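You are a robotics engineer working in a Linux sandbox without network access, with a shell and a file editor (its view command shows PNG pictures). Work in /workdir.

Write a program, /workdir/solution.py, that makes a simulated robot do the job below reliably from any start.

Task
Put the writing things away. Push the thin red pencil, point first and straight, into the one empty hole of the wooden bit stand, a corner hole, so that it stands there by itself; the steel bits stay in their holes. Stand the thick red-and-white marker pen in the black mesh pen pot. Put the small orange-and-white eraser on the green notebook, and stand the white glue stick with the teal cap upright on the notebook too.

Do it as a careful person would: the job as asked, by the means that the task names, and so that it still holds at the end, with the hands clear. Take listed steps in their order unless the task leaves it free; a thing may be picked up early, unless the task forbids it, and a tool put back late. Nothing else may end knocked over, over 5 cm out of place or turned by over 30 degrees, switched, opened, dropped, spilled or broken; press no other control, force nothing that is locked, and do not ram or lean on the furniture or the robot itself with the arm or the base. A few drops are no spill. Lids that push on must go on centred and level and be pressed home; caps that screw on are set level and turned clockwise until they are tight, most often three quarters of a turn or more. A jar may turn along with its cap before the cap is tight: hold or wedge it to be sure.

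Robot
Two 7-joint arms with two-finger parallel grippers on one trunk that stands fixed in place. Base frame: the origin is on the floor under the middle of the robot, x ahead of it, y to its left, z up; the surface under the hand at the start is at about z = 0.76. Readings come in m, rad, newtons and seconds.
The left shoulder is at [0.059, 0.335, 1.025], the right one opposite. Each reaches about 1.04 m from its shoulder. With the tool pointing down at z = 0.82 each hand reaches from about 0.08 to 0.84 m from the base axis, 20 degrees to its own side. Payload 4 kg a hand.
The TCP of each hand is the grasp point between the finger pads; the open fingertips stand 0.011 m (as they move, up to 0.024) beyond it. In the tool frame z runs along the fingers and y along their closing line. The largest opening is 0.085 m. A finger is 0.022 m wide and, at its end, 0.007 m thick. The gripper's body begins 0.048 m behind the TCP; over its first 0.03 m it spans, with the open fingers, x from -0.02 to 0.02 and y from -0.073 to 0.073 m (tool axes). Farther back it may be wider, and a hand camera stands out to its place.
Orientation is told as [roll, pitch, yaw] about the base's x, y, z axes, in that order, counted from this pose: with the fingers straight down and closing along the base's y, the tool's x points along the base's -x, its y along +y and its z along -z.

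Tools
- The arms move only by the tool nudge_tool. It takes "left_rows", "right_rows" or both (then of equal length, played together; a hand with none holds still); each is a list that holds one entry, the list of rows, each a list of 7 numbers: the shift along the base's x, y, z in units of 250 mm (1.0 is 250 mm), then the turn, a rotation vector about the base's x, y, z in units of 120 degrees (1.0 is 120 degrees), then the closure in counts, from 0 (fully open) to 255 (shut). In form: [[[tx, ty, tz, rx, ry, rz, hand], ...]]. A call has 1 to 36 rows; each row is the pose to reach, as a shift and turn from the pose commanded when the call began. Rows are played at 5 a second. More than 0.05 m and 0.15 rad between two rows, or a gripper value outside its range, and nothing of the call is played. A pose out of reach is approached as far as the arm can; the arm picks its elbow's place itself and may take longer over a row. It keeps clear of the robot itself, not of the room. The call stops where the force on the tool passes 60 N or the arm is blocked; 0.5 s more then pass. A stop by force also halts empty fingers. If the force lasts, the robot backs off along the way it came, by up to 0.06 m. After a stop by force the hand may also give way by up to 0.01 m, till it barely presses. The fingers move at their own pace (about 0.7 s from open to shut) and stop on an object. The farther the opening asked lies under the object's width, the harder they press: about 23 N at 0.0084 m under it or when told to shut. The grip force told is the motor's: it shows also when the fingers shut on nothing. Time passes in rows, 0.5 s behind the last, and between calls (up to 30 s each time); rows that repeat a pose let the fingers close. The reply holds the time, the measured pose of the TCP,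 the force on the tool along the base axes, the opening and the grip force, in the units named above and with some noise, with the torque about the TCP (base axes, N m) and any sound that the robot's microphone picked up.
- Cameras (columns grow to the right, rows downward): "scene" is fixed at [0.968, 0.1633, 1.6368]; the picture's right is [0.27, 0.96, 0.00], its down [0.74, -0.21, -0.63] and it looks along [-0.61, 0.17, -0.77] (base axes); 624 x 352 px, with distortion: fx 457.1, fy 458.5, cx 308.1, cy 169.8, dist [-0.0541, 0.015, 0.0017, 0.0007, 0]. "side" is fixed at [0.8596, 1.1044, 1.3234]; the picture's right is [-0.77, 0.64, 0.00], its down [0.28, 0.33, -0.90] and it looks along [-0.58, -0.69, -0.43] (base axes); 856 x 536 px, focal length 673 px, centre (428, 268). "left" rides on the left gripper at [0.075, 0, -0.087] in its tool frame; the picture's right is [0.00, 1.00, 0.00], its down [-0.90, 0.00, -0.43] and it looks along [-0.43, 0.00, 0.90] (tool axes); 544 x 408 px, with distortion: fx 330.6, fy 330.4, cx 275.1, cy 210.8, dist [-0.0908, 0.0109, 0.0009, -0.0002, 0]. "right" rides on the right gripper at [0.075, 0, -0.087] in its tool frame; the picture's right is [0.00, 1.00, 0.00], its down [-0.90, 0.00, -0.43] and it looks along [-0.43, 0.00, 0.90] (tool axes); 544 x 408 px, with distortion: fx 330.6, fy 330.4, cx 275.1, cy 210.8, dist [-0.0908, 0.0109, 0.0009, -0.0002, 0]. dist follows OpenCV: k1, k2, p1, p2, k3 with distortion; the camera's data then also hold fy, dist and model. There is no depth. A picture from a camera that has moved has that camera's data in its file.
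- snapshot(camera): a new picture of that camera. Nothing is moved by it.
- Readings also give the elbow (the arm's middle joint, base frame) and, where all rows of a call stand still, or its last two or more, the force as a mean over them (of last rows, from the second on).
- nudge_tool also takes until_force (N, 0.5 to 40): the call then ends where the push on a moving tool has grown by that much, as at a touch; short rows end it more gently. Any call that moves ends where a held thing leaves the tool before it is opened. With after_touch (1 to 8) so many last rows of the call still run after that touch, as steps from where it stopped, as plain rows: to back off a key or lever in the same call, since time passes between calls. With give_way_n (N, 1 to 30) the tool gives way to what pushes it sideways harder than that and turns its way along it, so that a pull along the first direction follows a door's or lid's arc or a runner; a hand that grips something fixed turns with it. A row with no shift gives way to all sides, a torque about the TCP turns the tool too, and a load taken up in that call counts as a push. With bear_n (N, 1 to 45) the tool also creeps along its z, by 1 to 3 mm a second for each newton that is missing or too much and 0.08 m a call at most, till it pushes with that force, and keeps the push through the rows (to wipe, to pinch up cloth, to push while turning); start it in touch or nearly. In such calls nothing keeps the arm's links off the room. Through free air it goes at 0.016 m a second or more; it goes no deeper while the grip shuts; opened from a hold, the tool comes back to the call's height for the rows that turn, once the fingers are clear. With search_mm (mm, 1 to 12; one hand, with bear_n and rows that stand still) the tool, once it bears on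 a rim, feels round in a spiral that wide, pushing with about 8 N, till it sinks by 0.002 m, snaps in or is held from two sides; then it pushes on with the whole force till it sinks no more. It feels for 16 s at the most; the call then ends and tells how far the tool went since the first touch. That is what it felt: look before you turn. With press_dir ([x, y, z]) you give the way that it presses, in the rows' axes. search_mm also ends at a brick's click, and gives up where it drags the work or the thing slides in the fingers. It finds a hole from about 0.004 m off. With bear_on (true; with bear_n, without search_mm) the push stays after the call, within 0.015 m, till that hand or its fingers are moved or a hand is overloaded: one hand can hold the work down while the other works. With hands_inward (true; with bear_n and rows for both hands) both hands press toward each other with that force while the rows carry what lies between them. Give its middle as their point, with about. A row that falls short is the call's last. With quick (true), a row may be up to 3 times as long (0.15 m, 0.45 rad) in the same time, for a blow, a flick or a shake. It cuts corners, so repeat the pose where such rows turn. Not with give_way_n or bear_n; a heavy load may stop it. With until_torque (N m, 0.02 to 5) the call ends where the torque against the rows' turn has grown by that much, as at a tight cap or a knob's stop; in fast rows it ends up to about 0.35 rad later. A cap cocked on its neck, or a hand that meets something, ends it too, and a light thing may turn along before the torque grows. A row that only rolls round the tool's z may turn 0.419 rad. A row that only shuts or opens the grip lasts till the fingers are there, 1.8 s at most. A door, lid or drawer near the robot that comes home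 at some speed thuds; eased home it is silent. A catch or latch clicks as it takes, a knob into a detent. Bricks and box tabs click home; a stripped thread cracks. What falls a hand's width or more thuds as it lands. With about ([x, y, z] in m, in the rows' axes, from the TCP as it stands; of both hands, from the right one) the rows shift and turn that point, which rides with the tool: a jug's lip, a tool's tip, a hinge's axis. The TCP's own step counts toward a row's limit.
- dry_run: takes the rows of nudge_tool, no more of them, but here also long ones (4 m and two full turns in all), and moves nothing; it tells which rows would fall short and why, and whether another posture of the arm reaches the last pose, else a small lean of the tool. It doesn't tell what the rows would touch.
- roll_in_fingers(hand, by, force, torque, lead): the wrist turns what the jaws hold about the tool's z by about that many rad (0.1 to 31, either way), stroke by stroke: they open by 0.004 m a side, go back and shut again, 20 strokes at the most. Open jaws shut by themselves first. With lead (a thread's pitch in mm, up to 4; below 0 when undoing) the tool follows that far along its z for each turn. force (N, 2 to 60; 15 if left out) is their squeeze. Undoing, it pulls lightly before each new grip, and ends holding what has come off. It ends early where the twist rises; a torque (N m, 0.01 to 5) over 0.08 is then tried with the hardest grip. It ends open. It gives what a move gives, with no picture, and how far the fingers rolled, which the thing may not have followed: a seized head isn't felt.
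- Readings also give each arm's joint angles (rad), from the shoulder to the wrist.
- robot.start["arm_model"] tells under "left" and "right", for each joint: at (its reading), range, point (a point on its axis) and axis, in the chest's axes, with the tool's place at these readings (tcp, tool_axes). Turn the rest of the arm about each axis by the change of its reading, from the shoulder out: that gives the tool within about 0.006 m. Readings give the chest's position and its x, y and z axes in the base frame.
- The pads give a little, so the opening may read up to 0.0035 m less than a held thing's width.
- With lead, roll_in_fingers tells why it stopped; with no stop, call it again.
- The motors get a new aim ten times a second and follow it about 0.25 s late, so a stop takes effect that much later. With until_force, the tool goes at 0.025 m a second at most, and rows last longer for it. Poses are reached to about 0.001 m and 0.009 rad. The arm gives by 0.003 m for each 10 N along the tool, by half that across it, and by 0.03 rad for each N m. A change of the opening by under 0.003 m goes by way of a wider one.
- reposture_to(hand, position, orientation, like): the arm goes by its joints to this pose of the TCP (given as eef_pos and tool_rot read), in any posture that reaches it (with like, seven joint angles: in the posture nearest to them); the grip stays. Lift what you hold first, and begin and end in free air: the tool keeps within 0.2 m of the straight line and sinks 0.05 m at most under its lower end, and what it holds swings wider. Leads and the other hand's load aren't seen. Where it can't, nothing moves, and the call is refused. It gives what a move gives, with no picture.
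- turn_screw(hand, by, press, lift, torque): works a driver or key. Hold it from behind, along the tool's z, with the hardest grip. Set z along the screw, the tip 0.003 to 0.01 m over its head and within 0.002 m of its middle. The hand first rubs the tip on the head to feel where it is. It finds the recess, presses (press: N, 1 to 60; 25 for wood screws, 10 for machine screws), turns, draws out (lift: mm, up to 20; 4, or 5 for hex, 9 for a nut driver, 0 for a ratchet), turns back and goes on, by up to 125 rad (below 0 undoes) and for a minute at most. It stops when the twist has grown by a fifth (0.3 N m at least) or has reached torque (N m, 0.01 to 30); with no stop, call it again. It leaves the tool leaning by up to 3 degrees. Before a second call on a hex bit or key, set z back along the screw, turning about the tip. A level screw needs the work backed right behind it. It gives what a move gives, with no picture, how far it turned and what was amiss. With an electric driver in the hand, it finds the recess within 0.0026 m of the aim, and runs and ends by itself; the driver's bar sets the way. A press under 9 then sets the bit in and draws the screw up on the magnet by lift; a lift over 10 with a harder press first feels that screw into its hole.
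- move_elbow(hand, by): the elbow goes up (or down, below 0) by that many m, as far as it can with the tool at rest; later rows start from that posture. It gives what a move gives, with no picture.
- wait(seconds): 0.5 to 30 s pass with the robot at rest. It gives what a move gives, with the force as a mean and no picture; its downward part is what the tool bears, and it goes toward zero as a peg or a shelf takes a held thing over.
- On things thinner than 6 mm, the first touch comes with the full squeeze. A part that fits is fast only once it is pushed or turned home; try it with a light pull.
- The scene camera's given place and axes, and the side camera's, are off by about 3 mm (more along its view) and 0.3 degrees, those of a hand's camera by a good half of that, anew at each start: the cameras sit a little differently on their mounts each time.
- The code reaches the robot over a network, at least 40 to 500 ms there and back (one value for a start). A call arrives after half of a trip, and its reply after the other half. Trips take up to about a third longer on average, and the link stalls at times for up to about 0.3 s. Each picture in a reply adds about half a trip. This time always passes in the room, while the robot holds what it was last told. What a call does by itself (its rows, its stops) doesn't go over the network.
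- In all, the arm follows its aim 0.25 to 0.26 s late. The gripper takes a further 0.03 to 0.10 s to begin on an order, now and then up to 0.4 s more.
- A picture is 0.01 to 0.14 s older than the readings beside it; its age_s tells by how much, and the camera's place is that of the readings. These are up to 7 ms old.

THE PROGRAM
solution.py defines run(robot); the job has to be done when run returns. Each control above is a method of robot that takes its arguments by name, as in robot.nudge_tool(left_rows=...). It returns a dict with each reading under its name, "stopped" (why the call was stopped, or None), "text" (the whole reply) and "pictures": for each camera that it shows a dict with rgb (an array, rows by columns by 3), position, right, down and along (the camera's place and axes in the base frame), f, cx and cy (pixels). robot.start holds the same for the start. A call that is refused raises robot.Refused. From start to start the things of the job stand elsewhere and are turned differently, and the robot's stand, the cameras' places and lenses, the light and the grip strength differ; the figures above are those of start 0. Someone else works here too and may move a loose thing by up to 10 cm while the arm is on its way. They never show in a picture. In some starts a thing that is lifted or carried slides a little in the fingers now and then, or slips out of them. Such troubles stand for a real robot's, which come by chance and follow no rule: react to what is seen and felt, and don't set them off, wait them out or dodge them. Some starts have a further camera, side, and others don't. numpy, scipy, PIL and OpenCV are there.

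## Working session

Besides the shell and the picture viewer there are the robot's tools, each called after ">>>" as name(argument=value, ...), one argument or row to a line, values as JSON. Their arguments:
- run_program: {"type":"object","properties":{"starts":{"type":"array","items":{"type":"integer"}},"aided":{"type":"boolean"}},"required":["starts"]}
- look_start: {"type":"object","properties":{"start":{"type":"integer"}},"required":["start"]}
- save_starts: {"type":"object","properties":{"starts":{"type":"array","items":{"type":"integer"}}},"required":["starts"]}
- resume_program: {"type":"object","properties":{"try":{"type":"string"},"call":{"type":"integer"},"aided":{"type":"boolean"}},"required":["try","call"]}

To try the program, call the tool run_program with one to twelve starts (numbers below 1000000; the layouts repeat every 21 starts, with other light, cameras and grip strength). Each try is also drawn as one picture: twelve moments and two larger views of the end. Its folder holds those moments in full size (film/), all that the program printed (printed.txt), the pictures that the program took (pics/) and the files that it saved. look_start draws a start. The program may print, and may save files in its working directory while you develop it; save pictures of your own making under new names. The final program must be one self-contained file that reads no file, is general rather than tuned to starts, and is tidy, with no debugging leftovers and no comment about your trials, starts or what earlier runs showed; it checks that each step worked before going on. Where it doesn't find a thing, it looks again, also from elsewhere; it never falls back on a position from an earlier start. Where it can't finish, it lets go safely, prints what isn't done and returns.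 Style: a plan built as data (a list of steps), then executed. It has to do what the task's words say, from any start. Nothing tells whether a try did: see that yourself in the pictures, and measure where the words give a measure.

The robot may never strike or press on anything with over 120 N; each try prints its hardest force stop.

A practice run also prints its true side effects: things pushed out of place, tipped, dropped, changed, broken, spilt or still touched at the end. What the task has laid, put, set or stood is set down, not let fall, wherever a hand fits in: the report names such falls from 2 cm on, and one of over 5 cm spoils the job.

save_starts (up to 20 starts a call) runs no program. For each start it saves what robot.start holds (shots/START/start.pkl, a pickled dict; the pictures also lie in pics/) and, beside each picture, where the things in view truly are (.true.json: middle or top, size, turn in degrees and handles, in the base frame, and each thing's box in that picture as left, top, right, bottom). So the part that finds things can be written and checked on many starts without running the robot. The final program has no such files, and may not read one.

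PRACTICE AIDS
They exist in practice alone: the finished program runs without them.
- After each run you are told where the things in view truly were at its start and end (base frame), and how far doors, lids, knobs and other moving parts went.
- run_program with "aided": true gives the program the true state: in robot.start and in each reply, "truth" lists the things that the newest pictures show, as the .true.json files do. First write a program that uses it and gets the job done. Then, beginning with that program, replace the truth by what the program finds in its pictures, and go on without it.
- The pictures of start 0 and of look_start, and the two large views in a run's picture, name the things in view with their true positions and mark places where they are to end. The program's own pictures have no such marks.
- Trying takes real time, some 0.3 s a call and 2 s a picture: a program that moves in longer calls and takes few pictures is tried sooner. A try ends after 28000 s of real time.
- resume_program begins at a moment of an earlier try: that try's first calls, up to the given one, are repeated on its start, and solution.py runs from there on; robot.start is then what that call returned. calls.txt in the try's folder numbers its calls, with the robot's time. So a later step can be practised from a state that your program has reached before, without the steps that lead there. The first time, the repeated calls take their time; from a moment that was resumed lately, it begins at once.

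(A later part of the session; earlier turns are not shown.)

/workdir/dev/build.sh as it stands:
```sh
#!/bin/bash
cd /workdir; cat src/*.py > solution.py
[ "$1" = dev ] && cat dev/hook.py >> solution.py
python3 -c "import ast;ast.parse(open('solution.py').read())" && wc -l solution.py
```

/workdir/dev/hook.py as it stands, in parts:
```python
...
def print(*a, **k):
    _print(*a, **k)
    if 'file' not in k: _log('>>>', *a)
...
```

>>> run_program(
  starts=[150,151,152,153,154,155,156,157,158,159,160,161],
)

```text
start 150: the program ran to its end; ended at 202 s after 119 calls; force stops 0; side effects: none; picture: runs/043_start150/film.png
truly, at the start (base frame, m): pencil middle [0.58, -0.014, 0.764], turned -135.0 degrees; stand hole for the size eight star bit top [0.697, -0.02, 0.77], turned -135.0 degrees; marker pen middle [0.721, 0.127, 0.769], turned -135.0 degrees; pen pot middle [0.354, -0.182, 0.809], turned 43.0 degrees; eraser middle [0.873, 0.152, 0.766], turned -66.0 degrees; notebook middle [0.964, -0.115, 0.766], turned -150.0 degrees; glue stick middle [0.535, -0.183, 0.808], turned -143.0 degrees; small cross bit middle [0.629, -0.088, 0.783], turned -45.0 degrees; narrow flat bit middle [0.647, -0.107, 0.783], turned -45.0 degrees; size twenty star bit middle [0.646, -0.071, 0.783], turned -45.0 degrees; four millimetre hex bit middle [0.664, -0.09, 0.783], turned -45.0 degrees; size fifteen star bit middle [0.663, -0.054, 0.783], turned -45.0 degrees; screw test block middle [0.658, -0.304, 0.77], turned -129.0 degrees; three millimetre hex bit middle [0.681, -0.073, 0.783], turned -45.0 degrees; bit stand middle [0.672, -0.064, 0.769], turned -135.0 degrees; size ten star bit middle [0.68, -0.037, 0.783], turned -45.0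 degrees
truly, at the end (base frame, m): pencil middle [0.697, -0.026, 0.856], turned 88.0 degrees; stand hole for the size eight star bit top [0.697, -0.022, 0.77], turned -136.0 degrees; marker pen middle [0.352, -0.195, 0.829], turned -87.0 degrees; pen pot middle [0.354, -0.183, 0.809], turned 43.0 degrees; eraser middle [0.967, -0.172, 0.779], turned -103.0 degrees; notebook middle [0.964, -0.115, 0.766], turned -150.0 degrees; glue stick middle [0.922, -0.107, 0.821], turned -82.0 degrees
  the marker slipped out of the fingers
  the marker slipped out of the fingers over the pot

start 151: the program ran to its end; ended at 249 s after 152 calls; force stops 0; side effects: none; picture: runs/043_start151/film.png
truly, at the start (base frame, m): pencil middle [0.509, 0.057, 0.764], turned -135.0 degrees; stand hole for the size eight star bit top [0.626, 0.05, 0.77], turned -135.0 degrees; marker pen middle [0.651, 0.198, 0.769], turned -135.0 degrees; pen pot middle [0.414, -0.187, 0.809], turned 49.0 degrees; eraser middle [0.843, 0.455, 0.766], turned -116.0 degrees; notebook middle [0.919, -0.022, 0.766], turned -51.0 degrees; glue stick middle [0.365, -0.133, 0.808], turned -35.0 degrees; small cross bit middle [0.558, -0.018, 0.783], turned -45.0 degrees; narrow flat bit middle [0.576, -0.036, 0.783], turned -45.0 degrees; size twenty star bit middle [0.575, -0.001, 0.783], turned -45.0 degrees; four millimetre hex bit middle [0.593, -0.019, 0.783], turned -45.0 degrees; size fifteen star bit middle [0.592, 0.016, 0.783], turned -45.0 degrees; three millimetre hex bit middle [0.61, -0.002, 0.783], turned -45.0 degrees; screw test block middle [0.587, -0.233, 0.77], turned -129.0 degrees; bit stand middle [0.601, 0.007, 0.769], turned -135.0 degrees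; size ten star bit middle [0.609, 0.033, 0.783], turned -45.0 degrees
truly, at the end (base frame, m): pencil middle [0.627, 0.046, 0.856], turned 117.0 degrees; stand hole for the size eight star bit top [0.626, 0.05, 0.77], turned -135.0 degrees; marker pen middle [0.413, -0.189, 0.831], turned -118.0 degrees; pen pot middle [0.414, -0.187, 0.809], turned 49.0 degrees; eraser middle [0.878, -0.057, 0.779], turned -155.0 degrees; notebook middle [0.919, -0.022, 0.766], turned -51.0 degrees; glue stick middle [0.917, 0.012, 0.821], turned 32.0 degrees
truly, parts that move: right lamp switch turns from -9 (shut) to 9 (open) degrees: 9 at the start, 9 to 9 on the way, 9 at the end
  the eraser slipped out of the fingers
  the eraser lies face down

start 152: the program ran to its end; ended at 156 s after 100 calls; force stops 0; side effects: none; picture: runs/043_start152/film.png
truly, at the start (base frame, m): pencil middle [0.37, 0.4, 0.764], turned -90.0 degrees; stand hole for the size eight star bit top [0.457, 0.478, 0.77], turned -90.0 degrees; marker pen middle [0.37, 0.6, 0.769], turned -90.0 degrees; pen pot middle [0.458, 0.158, 0.809], turned 9.0 degrees; eraser middle [0.438, 0.936, 0.766], turned -69.0 degrees; notebook middle [0.543, 0.717, 0.766], turned -9.0 degrees; glue stick middle [0.3, 0.142, 0.808], turned 18.0 degrees; size fifteen star bit middle [0.457, 0.43, 0.783], turned 0.0 degrees; two and a half millimetre hex bit middle [0.483, 0.454, 0.783], turned 0.0 degrees; size twenty star bit middle [0.457, 0.406, 0.783], turned 0.0 degrees; three millimetre hex bit middle [0.483, 0.43, 0.783], turned 0.0 degrees; four millimetre hex bit middle [0.483, 0.406, 0.783], turned 0.0 degrees; small cross bit middle [0.457, 0.382, 0.783],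 turned 0.0 degrees; bit stand middle [0.47, 0.43, 0.769], turned -90.0 degrees; narrow flat bit middle [0.483, 0.382, 0.783], turned 0.0 degrees; screw test block middle [0.63, 0.25, 0.77], turned -84.0 degrees
truly, at the end (base frame, m): pencil middle [0.454, 0.48, 0.856], turned -34.0 degrees; stand hole for the size eight star bit top [0.457, 0.478, 0.77], turned -90.0 degrees; marker pen middle [0.465, 0.171, 0.828], turned -110.0 degrees; pen pot middle [0.458, 0.158, 0.809], turned 9.0 degrees; eraser middle [0.552, 0.768, 0.779], turned -116.0 degrees; notebook middle [0.543, 0.717, 0.766], turned -9.0 degrees; glue stick middle [0.542, 0.692, 0.821], turned 116.0 degrees

start 153: the program ran to its end; ended at 192 s after 116 calls; force stops 0; side effects: none; picture: runs/043_start153/film.png
truly, at the start (base frame, m): pencil middle [0.37, 0.4, 0.764], turned -90.0 degrees; stand hole for the size eight star bit top [0.457, 0.478, 0.77], turned -90.0 degrees; marker pen middle [0.37, 0.6, 0.769], turned -90.0 degrees; pen pot middle [0.483, 0.148, 0.809], turned 71.0 degrees; eraser middle [0.519, 0.877, 0.766], turned 43.0 degrees; notebook middle [0.654, 0.596, 0.766], turned -86.0 degrees; glue stick middle [0.438, 0.255, 0.808], turned 176.0 degrees; size fifteen star bit middle [0.457, 0.43, 0.783], turned 0.0 degrees; size twenty star bit middle [0.457, 0.406, 0.783], turned 0.0 degrees; small cross bit middle [0.457, 0.382, 0.783], turned 0.0 degrees; three millimetre hex bit middle [0.483, 0.43, 0.783], turned 0.0 degrees; four millimetre hex bit middle [0.483, 0.406, 0.783], turned 0.0 degrees; bit stand middle [0.47, 0.43, 0.769], turned -90.0 degrees; narrow flat bit middle [0.483, 0.382, 0.783], turned 0.0 degrees
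truly, at the end (base frame, m): pencil middle [0.46, 0.481, 0.856], turned -139.0 degrees; stand hole for the size eight star bit top [0.457, 0.478, 0.77], turned -90.0 degrees; marker pen middle [0.483, 0.151, 0.831], turned -87.0 degrees; pen pot middle [0.483, 0.148, 0.809], turned 71.0 degrees; eraser middle [0.596, 0.592, 0.779], turned -14.0 degrees; notebook middle [0.654, 0.596, 0.766], turned -85.0 degrees; glue stick middle [0.678, 0.597, 0.821], turned -113.0 degrees
  the marker slipped out of the fingers

start 154: the program ran to its end; ended at 152 s after 109 calls; force stops 0; side effects: none; picture: runs/043_start154/film.png
truly, at the start (base frame, m): pencil middle [0.544, 0.092, 0.764], turned -135.0 degrees; stand hole for the size eight star bit top [0.661, 0.086, 0.77], turned -135.0 degrees; marker pen middle [0.686, 0.233, 0.769], turned -135.0 degrees; pen pot middle [0.38, -0.02, 0.809], turned -106.0 degrees; eraser middle [0.928, 0.424, 0.766], turned 153.0 degrees; notebook middle [0.9, 0.192, 0.766], turned -37.0 degrees; glue stick middle [0.417, -0.112, 0.808], turned -82.0 degrees; right slotted screw middle [0.6, -0.226, 0.777], turned -129.0 degrees; left slotted screw middle [0.615, -0.207, 0.777], turned -129.0 degrees; right cross screw middle [0.63, -0.189, 0.777], turned -129.0 degrees; small cross bit middle [0.593, 0.018, 0.783], turned -45.0 degrees; screw test block middle [0.622, -0.198, 0.77], turned -129.0 degrees; left cross screw middle [0.645, -0.17, 0.777], turned -129.0 degrees; narrow flat bit middle [0.612, -0.001, 0.783], turned -45.0 degrees; size twenty star bit middle [0.61, 0.035, 0.783], turned -45.0 degrees; four millimetre hex bit middle [0.629, 0.016, 0.783], turned -45.0 degrees
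truly, at the end (base frame, m): pencil middle [0.662, 0.081, 0.856], turned 109.0 degrees; stand hole for the size eight star bit top [0.661, 0.086, 0.77], turned -135.0 degrees; marker pen middle [0.379, -0.021, 0.831], turned -117.0 degrees; pen pot middle [0.38, -0.02, 0.809], turned -106.0 degrees; eraser middle [0.934, 0.229, 0.779], turned 143.0 degrees; notebook middle [0.9, 0.192, 0.766], turned -37.0 degrees; glue stick middle [0.848, 0.172, 0.821], turned 180.0 degrees; right lamp switch middle [0.606, -0.911, 1.124], turned to 9.0 degrees (shut -9.0, open 9.0); ring light switch middle [0.646, -0.872, 1.124], turned to 9.0 degrees (shut -9.0, open 9.0)
truly, parts that move: right lamp switch turns from -9 (shut) to 9 (open) degrees: 9 at the start, 9 to 9 on the way, 9 at the end; ring light switch turns from -9 (shut) to 9 (open) degrees: 9 at the start, 9 to 9 on the way, 9 at the end

start 155: the program ran to its end; ended at 195 s after 106 calls; force stops 0; side effects: none; picture: runs/043_start155/film.png
truly, at the start (base frame, m): pencil middle [0.544, 0.021, 0.764], turned -135.0 degrees; stand hole for the size eight star bit top [0.661, 0.015, 0.77], turned -135.0 degrees; marker pen middle [0.686, 0.163, 0.769], turned -135.0 degrees; pen pot middle [0.434, -0.247, 0.809], turned 50.0 degrees; eraser middle [0.834, 0.32, 0.766], turned -123.0 degrees; notebook middle [0.909, 0.123, 0.766], turned -32.0 degrees; glue stick middle [0.528, -0.113, 0.808], turned 35.0 degrees; small cross bit middle [0.593, -0.053, 0.783], turned -45.0 degrees; narrow flat bit middle [0.612, -0.071, 0.783], turned -45.0 degrees; screw test block middle [0.622, -0.269, 0.77], turned -129.0 degrees; size twenty star bit middle [0.61, -0.036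, 0.783], turned -45.0 degrees; four millimetre hex bit middle [0.629, -0.054, 0.783], turned -45.0 degrees; size fifteen star bit middle [0.627, -0.019, 0.783], turned -45.0 degrees; three millimetre hex bit middle [0.646, -0.037, 0.783], turned -45.0 degrees; bit stand middle [0.636, -0.028, 0.769], turned -135.0 degrees; magnetic bit handle middle [0.713, -0.197, 0.771], turned -44.0 degrees
truly, at the end (base frame, m): pencil middle [0.663, 0.011, 0.856], turned 121.0 degrees; stand hole for the size eight star bit top [0.661, 0.015, 0.77], turned -135.0 degrees; marker pen middle [0.434, -0.245, 0.831], turned -102.0 degrees; pen pot middle [0.434, -0.248, 0.809], turned 50.0 degrees; eraser middle [0.915, 0.183, 0.779], turned -168.0 degrees; notebook middle [0.909, 0.123, 0.766], turned -32.0 degrees; glue stick middle [0.898, 0.102, 0.821], turned 109.0 degrees; right lamp switch middle [0.606, -0.982, 1.124], turned to 9.0 degrees (shut -9.0, open 9.0)
truly, parts that move: right lamp switch turns from -9 (shut) to 9 (open) degrees: 9 at the start, 9 to 9 on the way, 9 at the end

start 156: the program ran to its end; ended at 229 s after 141 calls; force stops 0; side effects: none; picture: runs/043_start156/film.png
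truly, at the start (base frame, m): pencil middle [0.544, 0.092, 0.764], turned -135.0 degrees; stand hole for the size eight star bit top [0.661, 0.086, 0.77], turned -135.0 degrees; marker pen middle [0.686, 0.233, 0.769], turned -135.0 degrees; pen pot middle [0.312, -0.093, 0.809], turned 25.0 degrees; eraser middle [0.792, 0.348, 0.766], turned -107.0 degrees; notebook middle [0.897, 0.198, 0.766], turned -125.0 degrees; glue stick middle [0.487, -0.126, 0.808], turned -2.0 degrees; screw test block middle [0.622, -0.198, 0.77], turned -129.0 degrees; small cross bit middle [0.593, 0.018, 0.783], turned -45.0 degrees; narrow flat bit middle [0.612, -0.001, 0.783], turned -45.0 degrees; size twenty star bit middle [0.61, 0.035, 0.783], turned -45.0 degrees; four millimetre hex bit middle [0.629, 0.016, 0.783], turned -45.0 degrees; size fifteen star bit middle [0.627, 0.052, 0.783], turned -45.0 degrees; magnetic bit handle middle [0.713, -0.126, 0.771], turned -44.0 degrees; bit stand middle [0.636, 0.043, 0.769], turned -135.0 degrees; size ten star bit middle [0.644, 0.069, 0.783], turned -45.0 degrees
truly, at the end (base frame, m): pencil middle [0.662, 0.08, 0.856], turned 102.0 degrees; stand hole for the size eight star bit top [0.662, 0.085, 0.77], turned -135.0 degrees; marker pen middle [0.307, -0.093, 0.831], turned -132.0 degrees; pen pot middle [0.312, -0.093, 0.809], turned 25.0 degrees; eraser middle [0.854, 0.23, 0.779], turned -143.0 degrees; notebook middle [0.897, 0.198, 0.766], turned -125.0 degrees; glue stick middle [0.913, 0.186, 0.821], turned 85.0 degrees; right lamp switch middle [0.606, -0.911, 1.124], turned to 9.0 degrees (shut -9.0, open 9.0); ring light switch middle [0.646, -0.872, 1.124], turned to 9.0 degrees (shut -9.0, open 9.0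)
truly, parts that move: right lamp switch turns from -9 (shut) to 9 (open) degrees: 9 at the start, 9 to 9 on the way, 9 at the end; ring light switch turns from -9 (shut) to 9 (open) degrees: 9 at the start, 9 to 9 on the way, 9 at the end
  the pencil slipped out of the fingers
  the pencil slipped out of the fingers

start 157: the program ran to its end; ended at 179 s after 103 calls; force stops 0; side effects: none; picture: runs/043_start157/film.png
truly, at the start (base frame, m): pencil middle [0.52, -0.15, 0.764], turned -90.0 degrees; stand hole for the size eight star bit top [0.607, -0.072, 0.77], turned -90.0 degrees; marker pen middle [0.52, 0.05, 0.769], turned -90.0 degrees; pen pot middle [0.476, -0.353, 0.809], turned -156.0 degrees; eraser middle [0.654, 0.412, 0.766], turned 15.0 degrees; notebook middle [0.797, 0.076, 0.766], turned 80.0 degrees; glue stick middle [0.519, -0.44, 0.808], turned 6.0 degrees; small cross bit middle [0.607, -0.168, 0.783], turned 0.0 degrees; size twenty star bit middle [0.607, -0.144, 0.783], turned 0.0 degrees; narrow flat bit middle [0.633, -0.168, 0.783], turned 0.0 degrees; size fifteen star bit middle [0.607, -0.12, 0.783], turned 0.0 degrees; four millimetre hex bit middle [0.633, -0.144, 0.783], turned 0.0 degrees; three millimetre hex bit middle [0.633, -0.12, 0.783], turned 0.0 degrees; size ten star bit middle [0.607, -0.096, 0.783], turned 0.0 degrees; bit stand middle [0.62, -0.12, 0.769], turned -90.0 degrees; two and a half millimetre hex bit middle [0.633, -0.096, 0.783], turned 0.0 degrees
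truly, at the end (base frame, m): pencil middle [0.61, -0.074, 0.856], turned 158.0 degrees; stand hole for the size eight star bit top [0.608, -0.072, 0.77], turned -90.0 degrees; marker pen middle [0.47, -0.35, 0.831], turned -72.0 degrees; pen pot middle [0.476, -0.353, 0.809], turned -156.0 degrees; eraser middle [0.753, 0.089, 0.779], turned -42.0 degrees; notebook middle [0.797, 0.076, 0.766], turned 80.0 degrees; glue stick middle [0.821, 0.077, 0.821], turned -49.0 degrees
truly, parts that move: calliper slide slides from 0 (shut) to 100 (open) mm: -0 at the start, -0 to -0 on the way, -0 at the end

start 158: the program ran to its end; ended at 150 s after 104 calls; force stops 0; side effects: none; picture: runs/043_start158/film.png
truly, at the start (base frame, m): pencil middle [0.42, 0.4, 0.764], turned -90.0 degrees; stand hole for the size eight star bit top [0.507, 0.478, 0.77], turned -90.0 degrees; marker pen middle [0.42, 0.6, 0.769], turned -90.0 degrees; pen pot middle [0.497, 0.101, 0.809], turned 36.0 degrees; eraser middle [0.429, 0.833, 0.766], turned -17.0 degrees; notebook middle [0.703, 0.67, 0.766], turned -87.0 degrees; glue stick middle [0.469, 0.259, 0.808], turned 85.0 degrees; size twenty star bit middle [0.507, 0.406, 0.783], turned 0.0 degrees; small cross bit middle [0.507, 0.382, 0.783], turned 0.0 degrees; size fifteen star bit middle [0.507, 0.43, 0.783], turned 0.0 degrees; size ten star bit middle [0.507, 0.454, 0.783], turned 0.0 degrees; four millimetre hex bit middle [0.533, 0.406, 0.783], turned 0.0 degrees; three millimetre hex bit middle [0.533, 0.43, 0.783], turned 0.0 degrees; narrow flat bit middle [0.533, 0.382, 0.783], turned 0.0 degrees; two and a half millimetre hex bit middle [0.533, 0.454, 0.783], turned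 0.0 degrees; bit stand middle [0.52, 0.43, 0.769], turned -90.0 degrees
truly, at the end (base frame, m): pencil middle [0.503, 0.481, 0.856], turned -34.0 degrees; stand hole for the size eight star bit top [0.507, 0.478, 0.77], turned -90.0 degrees; marker pen middle [0.497, 0.102, 0.831], turned -99.0 degrees; pen pot middle [0.497, 0.101, 0.809], turned 36.0 degrees; eraser middle [0.65, 0.662, 0.779], turned -41.0 degrees; notebook middle [0.703, 0.67, 0.766], turned -87.0 degrees; glue stick middle [0.725, 0.667, 0.821], turned 164.0 degrees

start 159: the program ran to its end; ended at 166 s after 113 calls; force stops 0; side effects: none; picture: runs/043_start159/film.png
truly, at the start (base frame, m): pencil middle [0.32, 0.45, 0.764], turned -90.0 degrees; stand hole for the size eight star bit top [0.407, 0.528, 0.77], turned -90.0 degrees; marker pen middle [0.32, 0.65, 0.769], turned -90.0 degrees; pen pot middle [0.33, 0.221, 0.809], turned 152.0 degrees; eraser middle [0.355, 0.925, 0.766], turned -94.0 degrees; notebook middle [0.676, 0.694, 0.766], turned 113.0 degrees; glue stick middle [0.441, 0.154, 0.808], turned 52.0 degrees; size ten star bit middle [0.407, 0.504, 0.783], turned 0.0 degrees; size fifteen star bit middle [0.407, 0.48, 0.783], turned 0.0 degrees; size twenty star bit middle [0.407, 0.456, 0.783], turned 0.0 degrees; two and a half millimetre hex bit middle [0.433, 0.504, 0.783], turned 0.0 degrees; three millimetre hex bit middle [0.433, 0.48, 0.783], turned 0.0 degrees; two millimetre hex bit middle [0.433, 0.528, 0.783], turned 0.0 degrees; four millimetre hex bit middle [0.433, 0.456, 0.783], turned 0.0 degrees; small cross bit middle [0.407, 0.432, 0.783], turned 0.0 degrees; narrow flat bit middle [0.433, 0.432,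 0.783], turned 0.0 degrees
truly, at the end (base frame, m): pencil middle [0.412, 0.532, 0.856], turned -144.0 degrees; stand hole for the size eight star bit top [0.409, 0.529, 0.77], turned -91.0 degrees; marker pen middle [0.335, 0.225, 0.831], turned -109.0 degrees; pen pot middle [0.33, 0.221, 0.809], turned 152.0 degrees; eraser middle [0.631, 0.677, 0.779], turned -157.0 degrees; notebook middle [0.676, 0.694, 0.766], turned 113.0 degrees; glue stick middle [0.699, 0.703, 0.821], turned 29.0 degrees; two millimetre hex bit middle [0.435, 0.529, 0.783], turned -1.0 degrees; size ten star bit middle [0.409, 0.505, 0.783], turned -1.0 degrees; two and a half millimetre hex bit middle [0.435, 0.505, 0.783], turned -1.0 degrees; size fifteen star bit middle [0.408, 0.481, 0.783], turned -1.0 degrees

start 160: the program ran to its end; ended at 199 s after 146 calls; force stops 0; side effects: none; picture: runs/043_start160/film.png
truly, at the start (base frame, m): pencil middle [0.509, -0.014, 0.764], turned -135.0 degrees; stand hole for the size eight star bit top [0.626, -0.02, 0.77], turned -135.0 degrees; marker pen middle [0.651, 0.127, 0.769], turned -135.0 degrees; pen pot middle [0.325, -0.189, 0.809], turned 68.0 degrees; eraser middle [0.894, 0.221, 0.766], turned 120.0 degrees; notebook middle [0.838, 0.056, 0.766], turned 132.0 degrees; glue stick middle [0.552, -0.163, 0.808], turned 170.0 degrees; small cross bit middle [0.558, -0.088, 0.783], turned -45.0 degrees; narrow flat bit middle [0.576, -0.107, 0.783], turned -45.0 degrees; right slotted screw middle [0.564, -0.332, 0.777], turned -129.0 degrees; left slotted screw middle [0.579, -0.313, 0.777], turned -129.0 degrees; right cross screw middle [0.595, -0.295, 0.777], turned -129.0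 degrees; size twenty star bit middle [0.575, -0.071, 0.783], turned -45.0 degrees; four millimetre hex bit middle [0.593, -0.09, 0.783], turned -45.0 degrees; screw test block middle [0.587, -0.304, 0.77], turned -129.0 degrees; size fifteen star bit middle [0.592, -0.054, 0.783], turned -45.0 degrees
truly, at the end (base frame, m): pencil middle [0.627, -0.024, 0.856], turned -21.0 degrees; stand hole for the size eight star bit top [0.63, -0.025, 0.77], turned -138.0 degrees; marker pen middle [0.32, -0.186, 0.831], turned -131.0 degrees; pen pot middle [0.325, -0.189, 0.809], turned 68.0 degrees; eraser middle [0.869, 0.092, 0.779], turned 86.0 degrees; notebook middle [0.838, 0.056, 0.766], turned 132.0 degrees; glue stick middle [0.802, 0.067, 0.821], turned -134.0 degrees; right lamp switch middle [0.571, -1.017, 1.124], turned to 9.0 degrees (shut -9.0, open 9.0); ring light switch middle [0.61, -0.978, 1.124], turned to 9.0 degrees (shut -9.0, open 9.0)
truly, parts that move: right lamp switch turns from -9 (shut) to 9 (open) degrees: 9 at the start, 9 to 9 on the way, 9 at the end; ring light switch turns from -9 (shut) to 9 (open) degrees: 9 at the start, 9 to 9 on the way, 9 at the end
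  the pencil didn't stand by itself

start 161: the program ran to its end; ended at 204 s after 138 calls; force stops 0; side effects: none; picture: runs/043_start161/film.png
truly, at the start (base frame, m): pencil middle [0.509, 0.057, 0.764], turned -135.0 degrees; stand hole for the size eight star bit top [0.626, 0.05, 0.77], turned -135.0 degrees; marker pen middle [0.651, 0.198, 0.769], turned -135.0 degrees; pen pot middle [0.335, -0.171, 0.809], turned -73.0 degrees; eraser middle [0.727, 0.27, 0.766], turned 126.0 degrees; notebook middle [0.868, -0.03, 0.766], turned 54.0 degrees; glue stick middle [0.495, 0.089, 0.808], turned 123.0 degrees; small cross bit middle [0.558, -0.018, 0.783], turned -45.0 degrees; screw test block middle [0.587, -0.233, 0.77], turned -129.0 degrees; narrow flat bit middle [0.576, -0.036, 0.783], turned -45.0 degrees; four millimetre hex bit middle [0.593, -0.019, 0.783], turned -45.0 degrees; size twenty star bit middle [0.575, -0.001, 0.783], turned -45.0 degrees; size fifteen star bit middle [0.592, 0.016, 0.783], turned -45.0 degrees; size ten star bit middle [0.609, 0.033, 0.783], turned -45.0 degrees; three millimetre hex bit middle [0.61, -0.002, 0.783], turned -45.0 degrees; magnetic bit handle middle [0.678, -0.162, 0.771], turned -44.0 degrees
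truly, at the end (base frame, m): pencil middle [0.627, 0.046, 0.856], turned 96.0 degrees; stand hole for the size eight star bit top [0.627, 0.049, 0.77], turned -136.0 degrees; marker pen middle [0.326, -0.178, 0.831], turned -117.0 degrees; pen pot middle [0.335, -0.172, 0.809], turned -73.0 degrees; eraser middle [0.829, 0.002, 0.779], turned 128.0 degrees; notebook middle [0.868, -0.03, 0.766], turned 54.0 degrees; glue stick middle [0.892, -0.045, 0.821], turned 38.0 degrees
truly, parts that move: right lamp switch turns from -9 (shut) to 9 (open) degrees: 9 at the start, 9 to 9 on the way, 9 at the end
  the pencil slipped out of the fingers
  the glue slipped out of the fingers
```

```bash
cd /workdir && cp solution.py dev/good_043.py && ls runs/043_start150/film | head -20 && python3 - <<'E'
import cv2,glob,numpy as np
print(cv2.imread('runs/043_start150/film.png').shape)
E
```

```text
00_0s.png
01_16s.png
02_27s.png
03_47s.png
04_64s.png
05_83s.png
06_95s.png
07_112s.png
08_133s.png
09_157s.png
10_178s.png
11_202s.png
(1000, 1280, 3)
```

View /workdir/runs/043_start151/film.png

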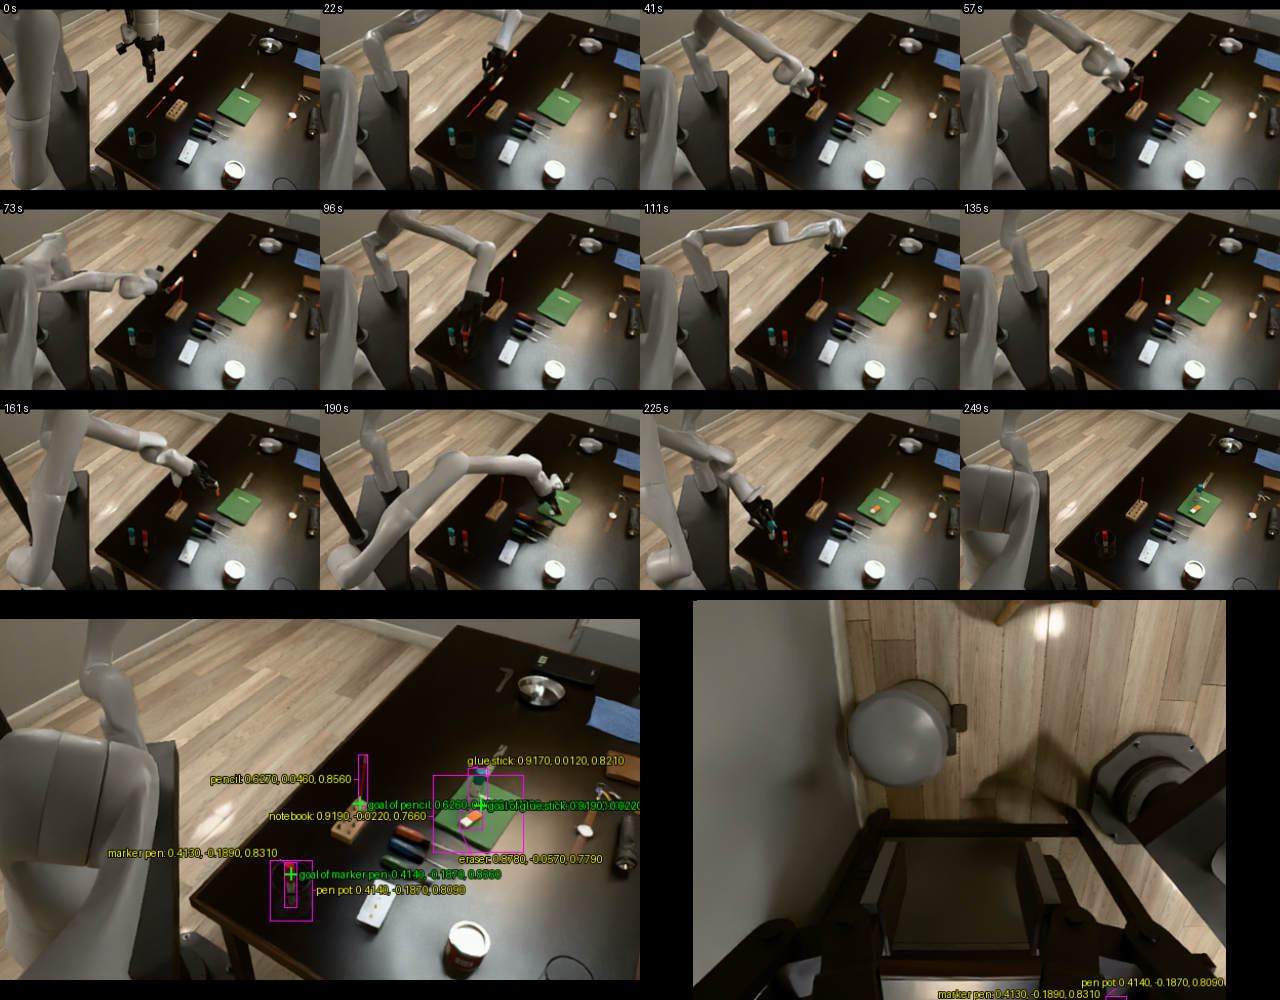

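```bash
cd /workdir && dev/build.sh dev
```

```text
1930 solution.py
```

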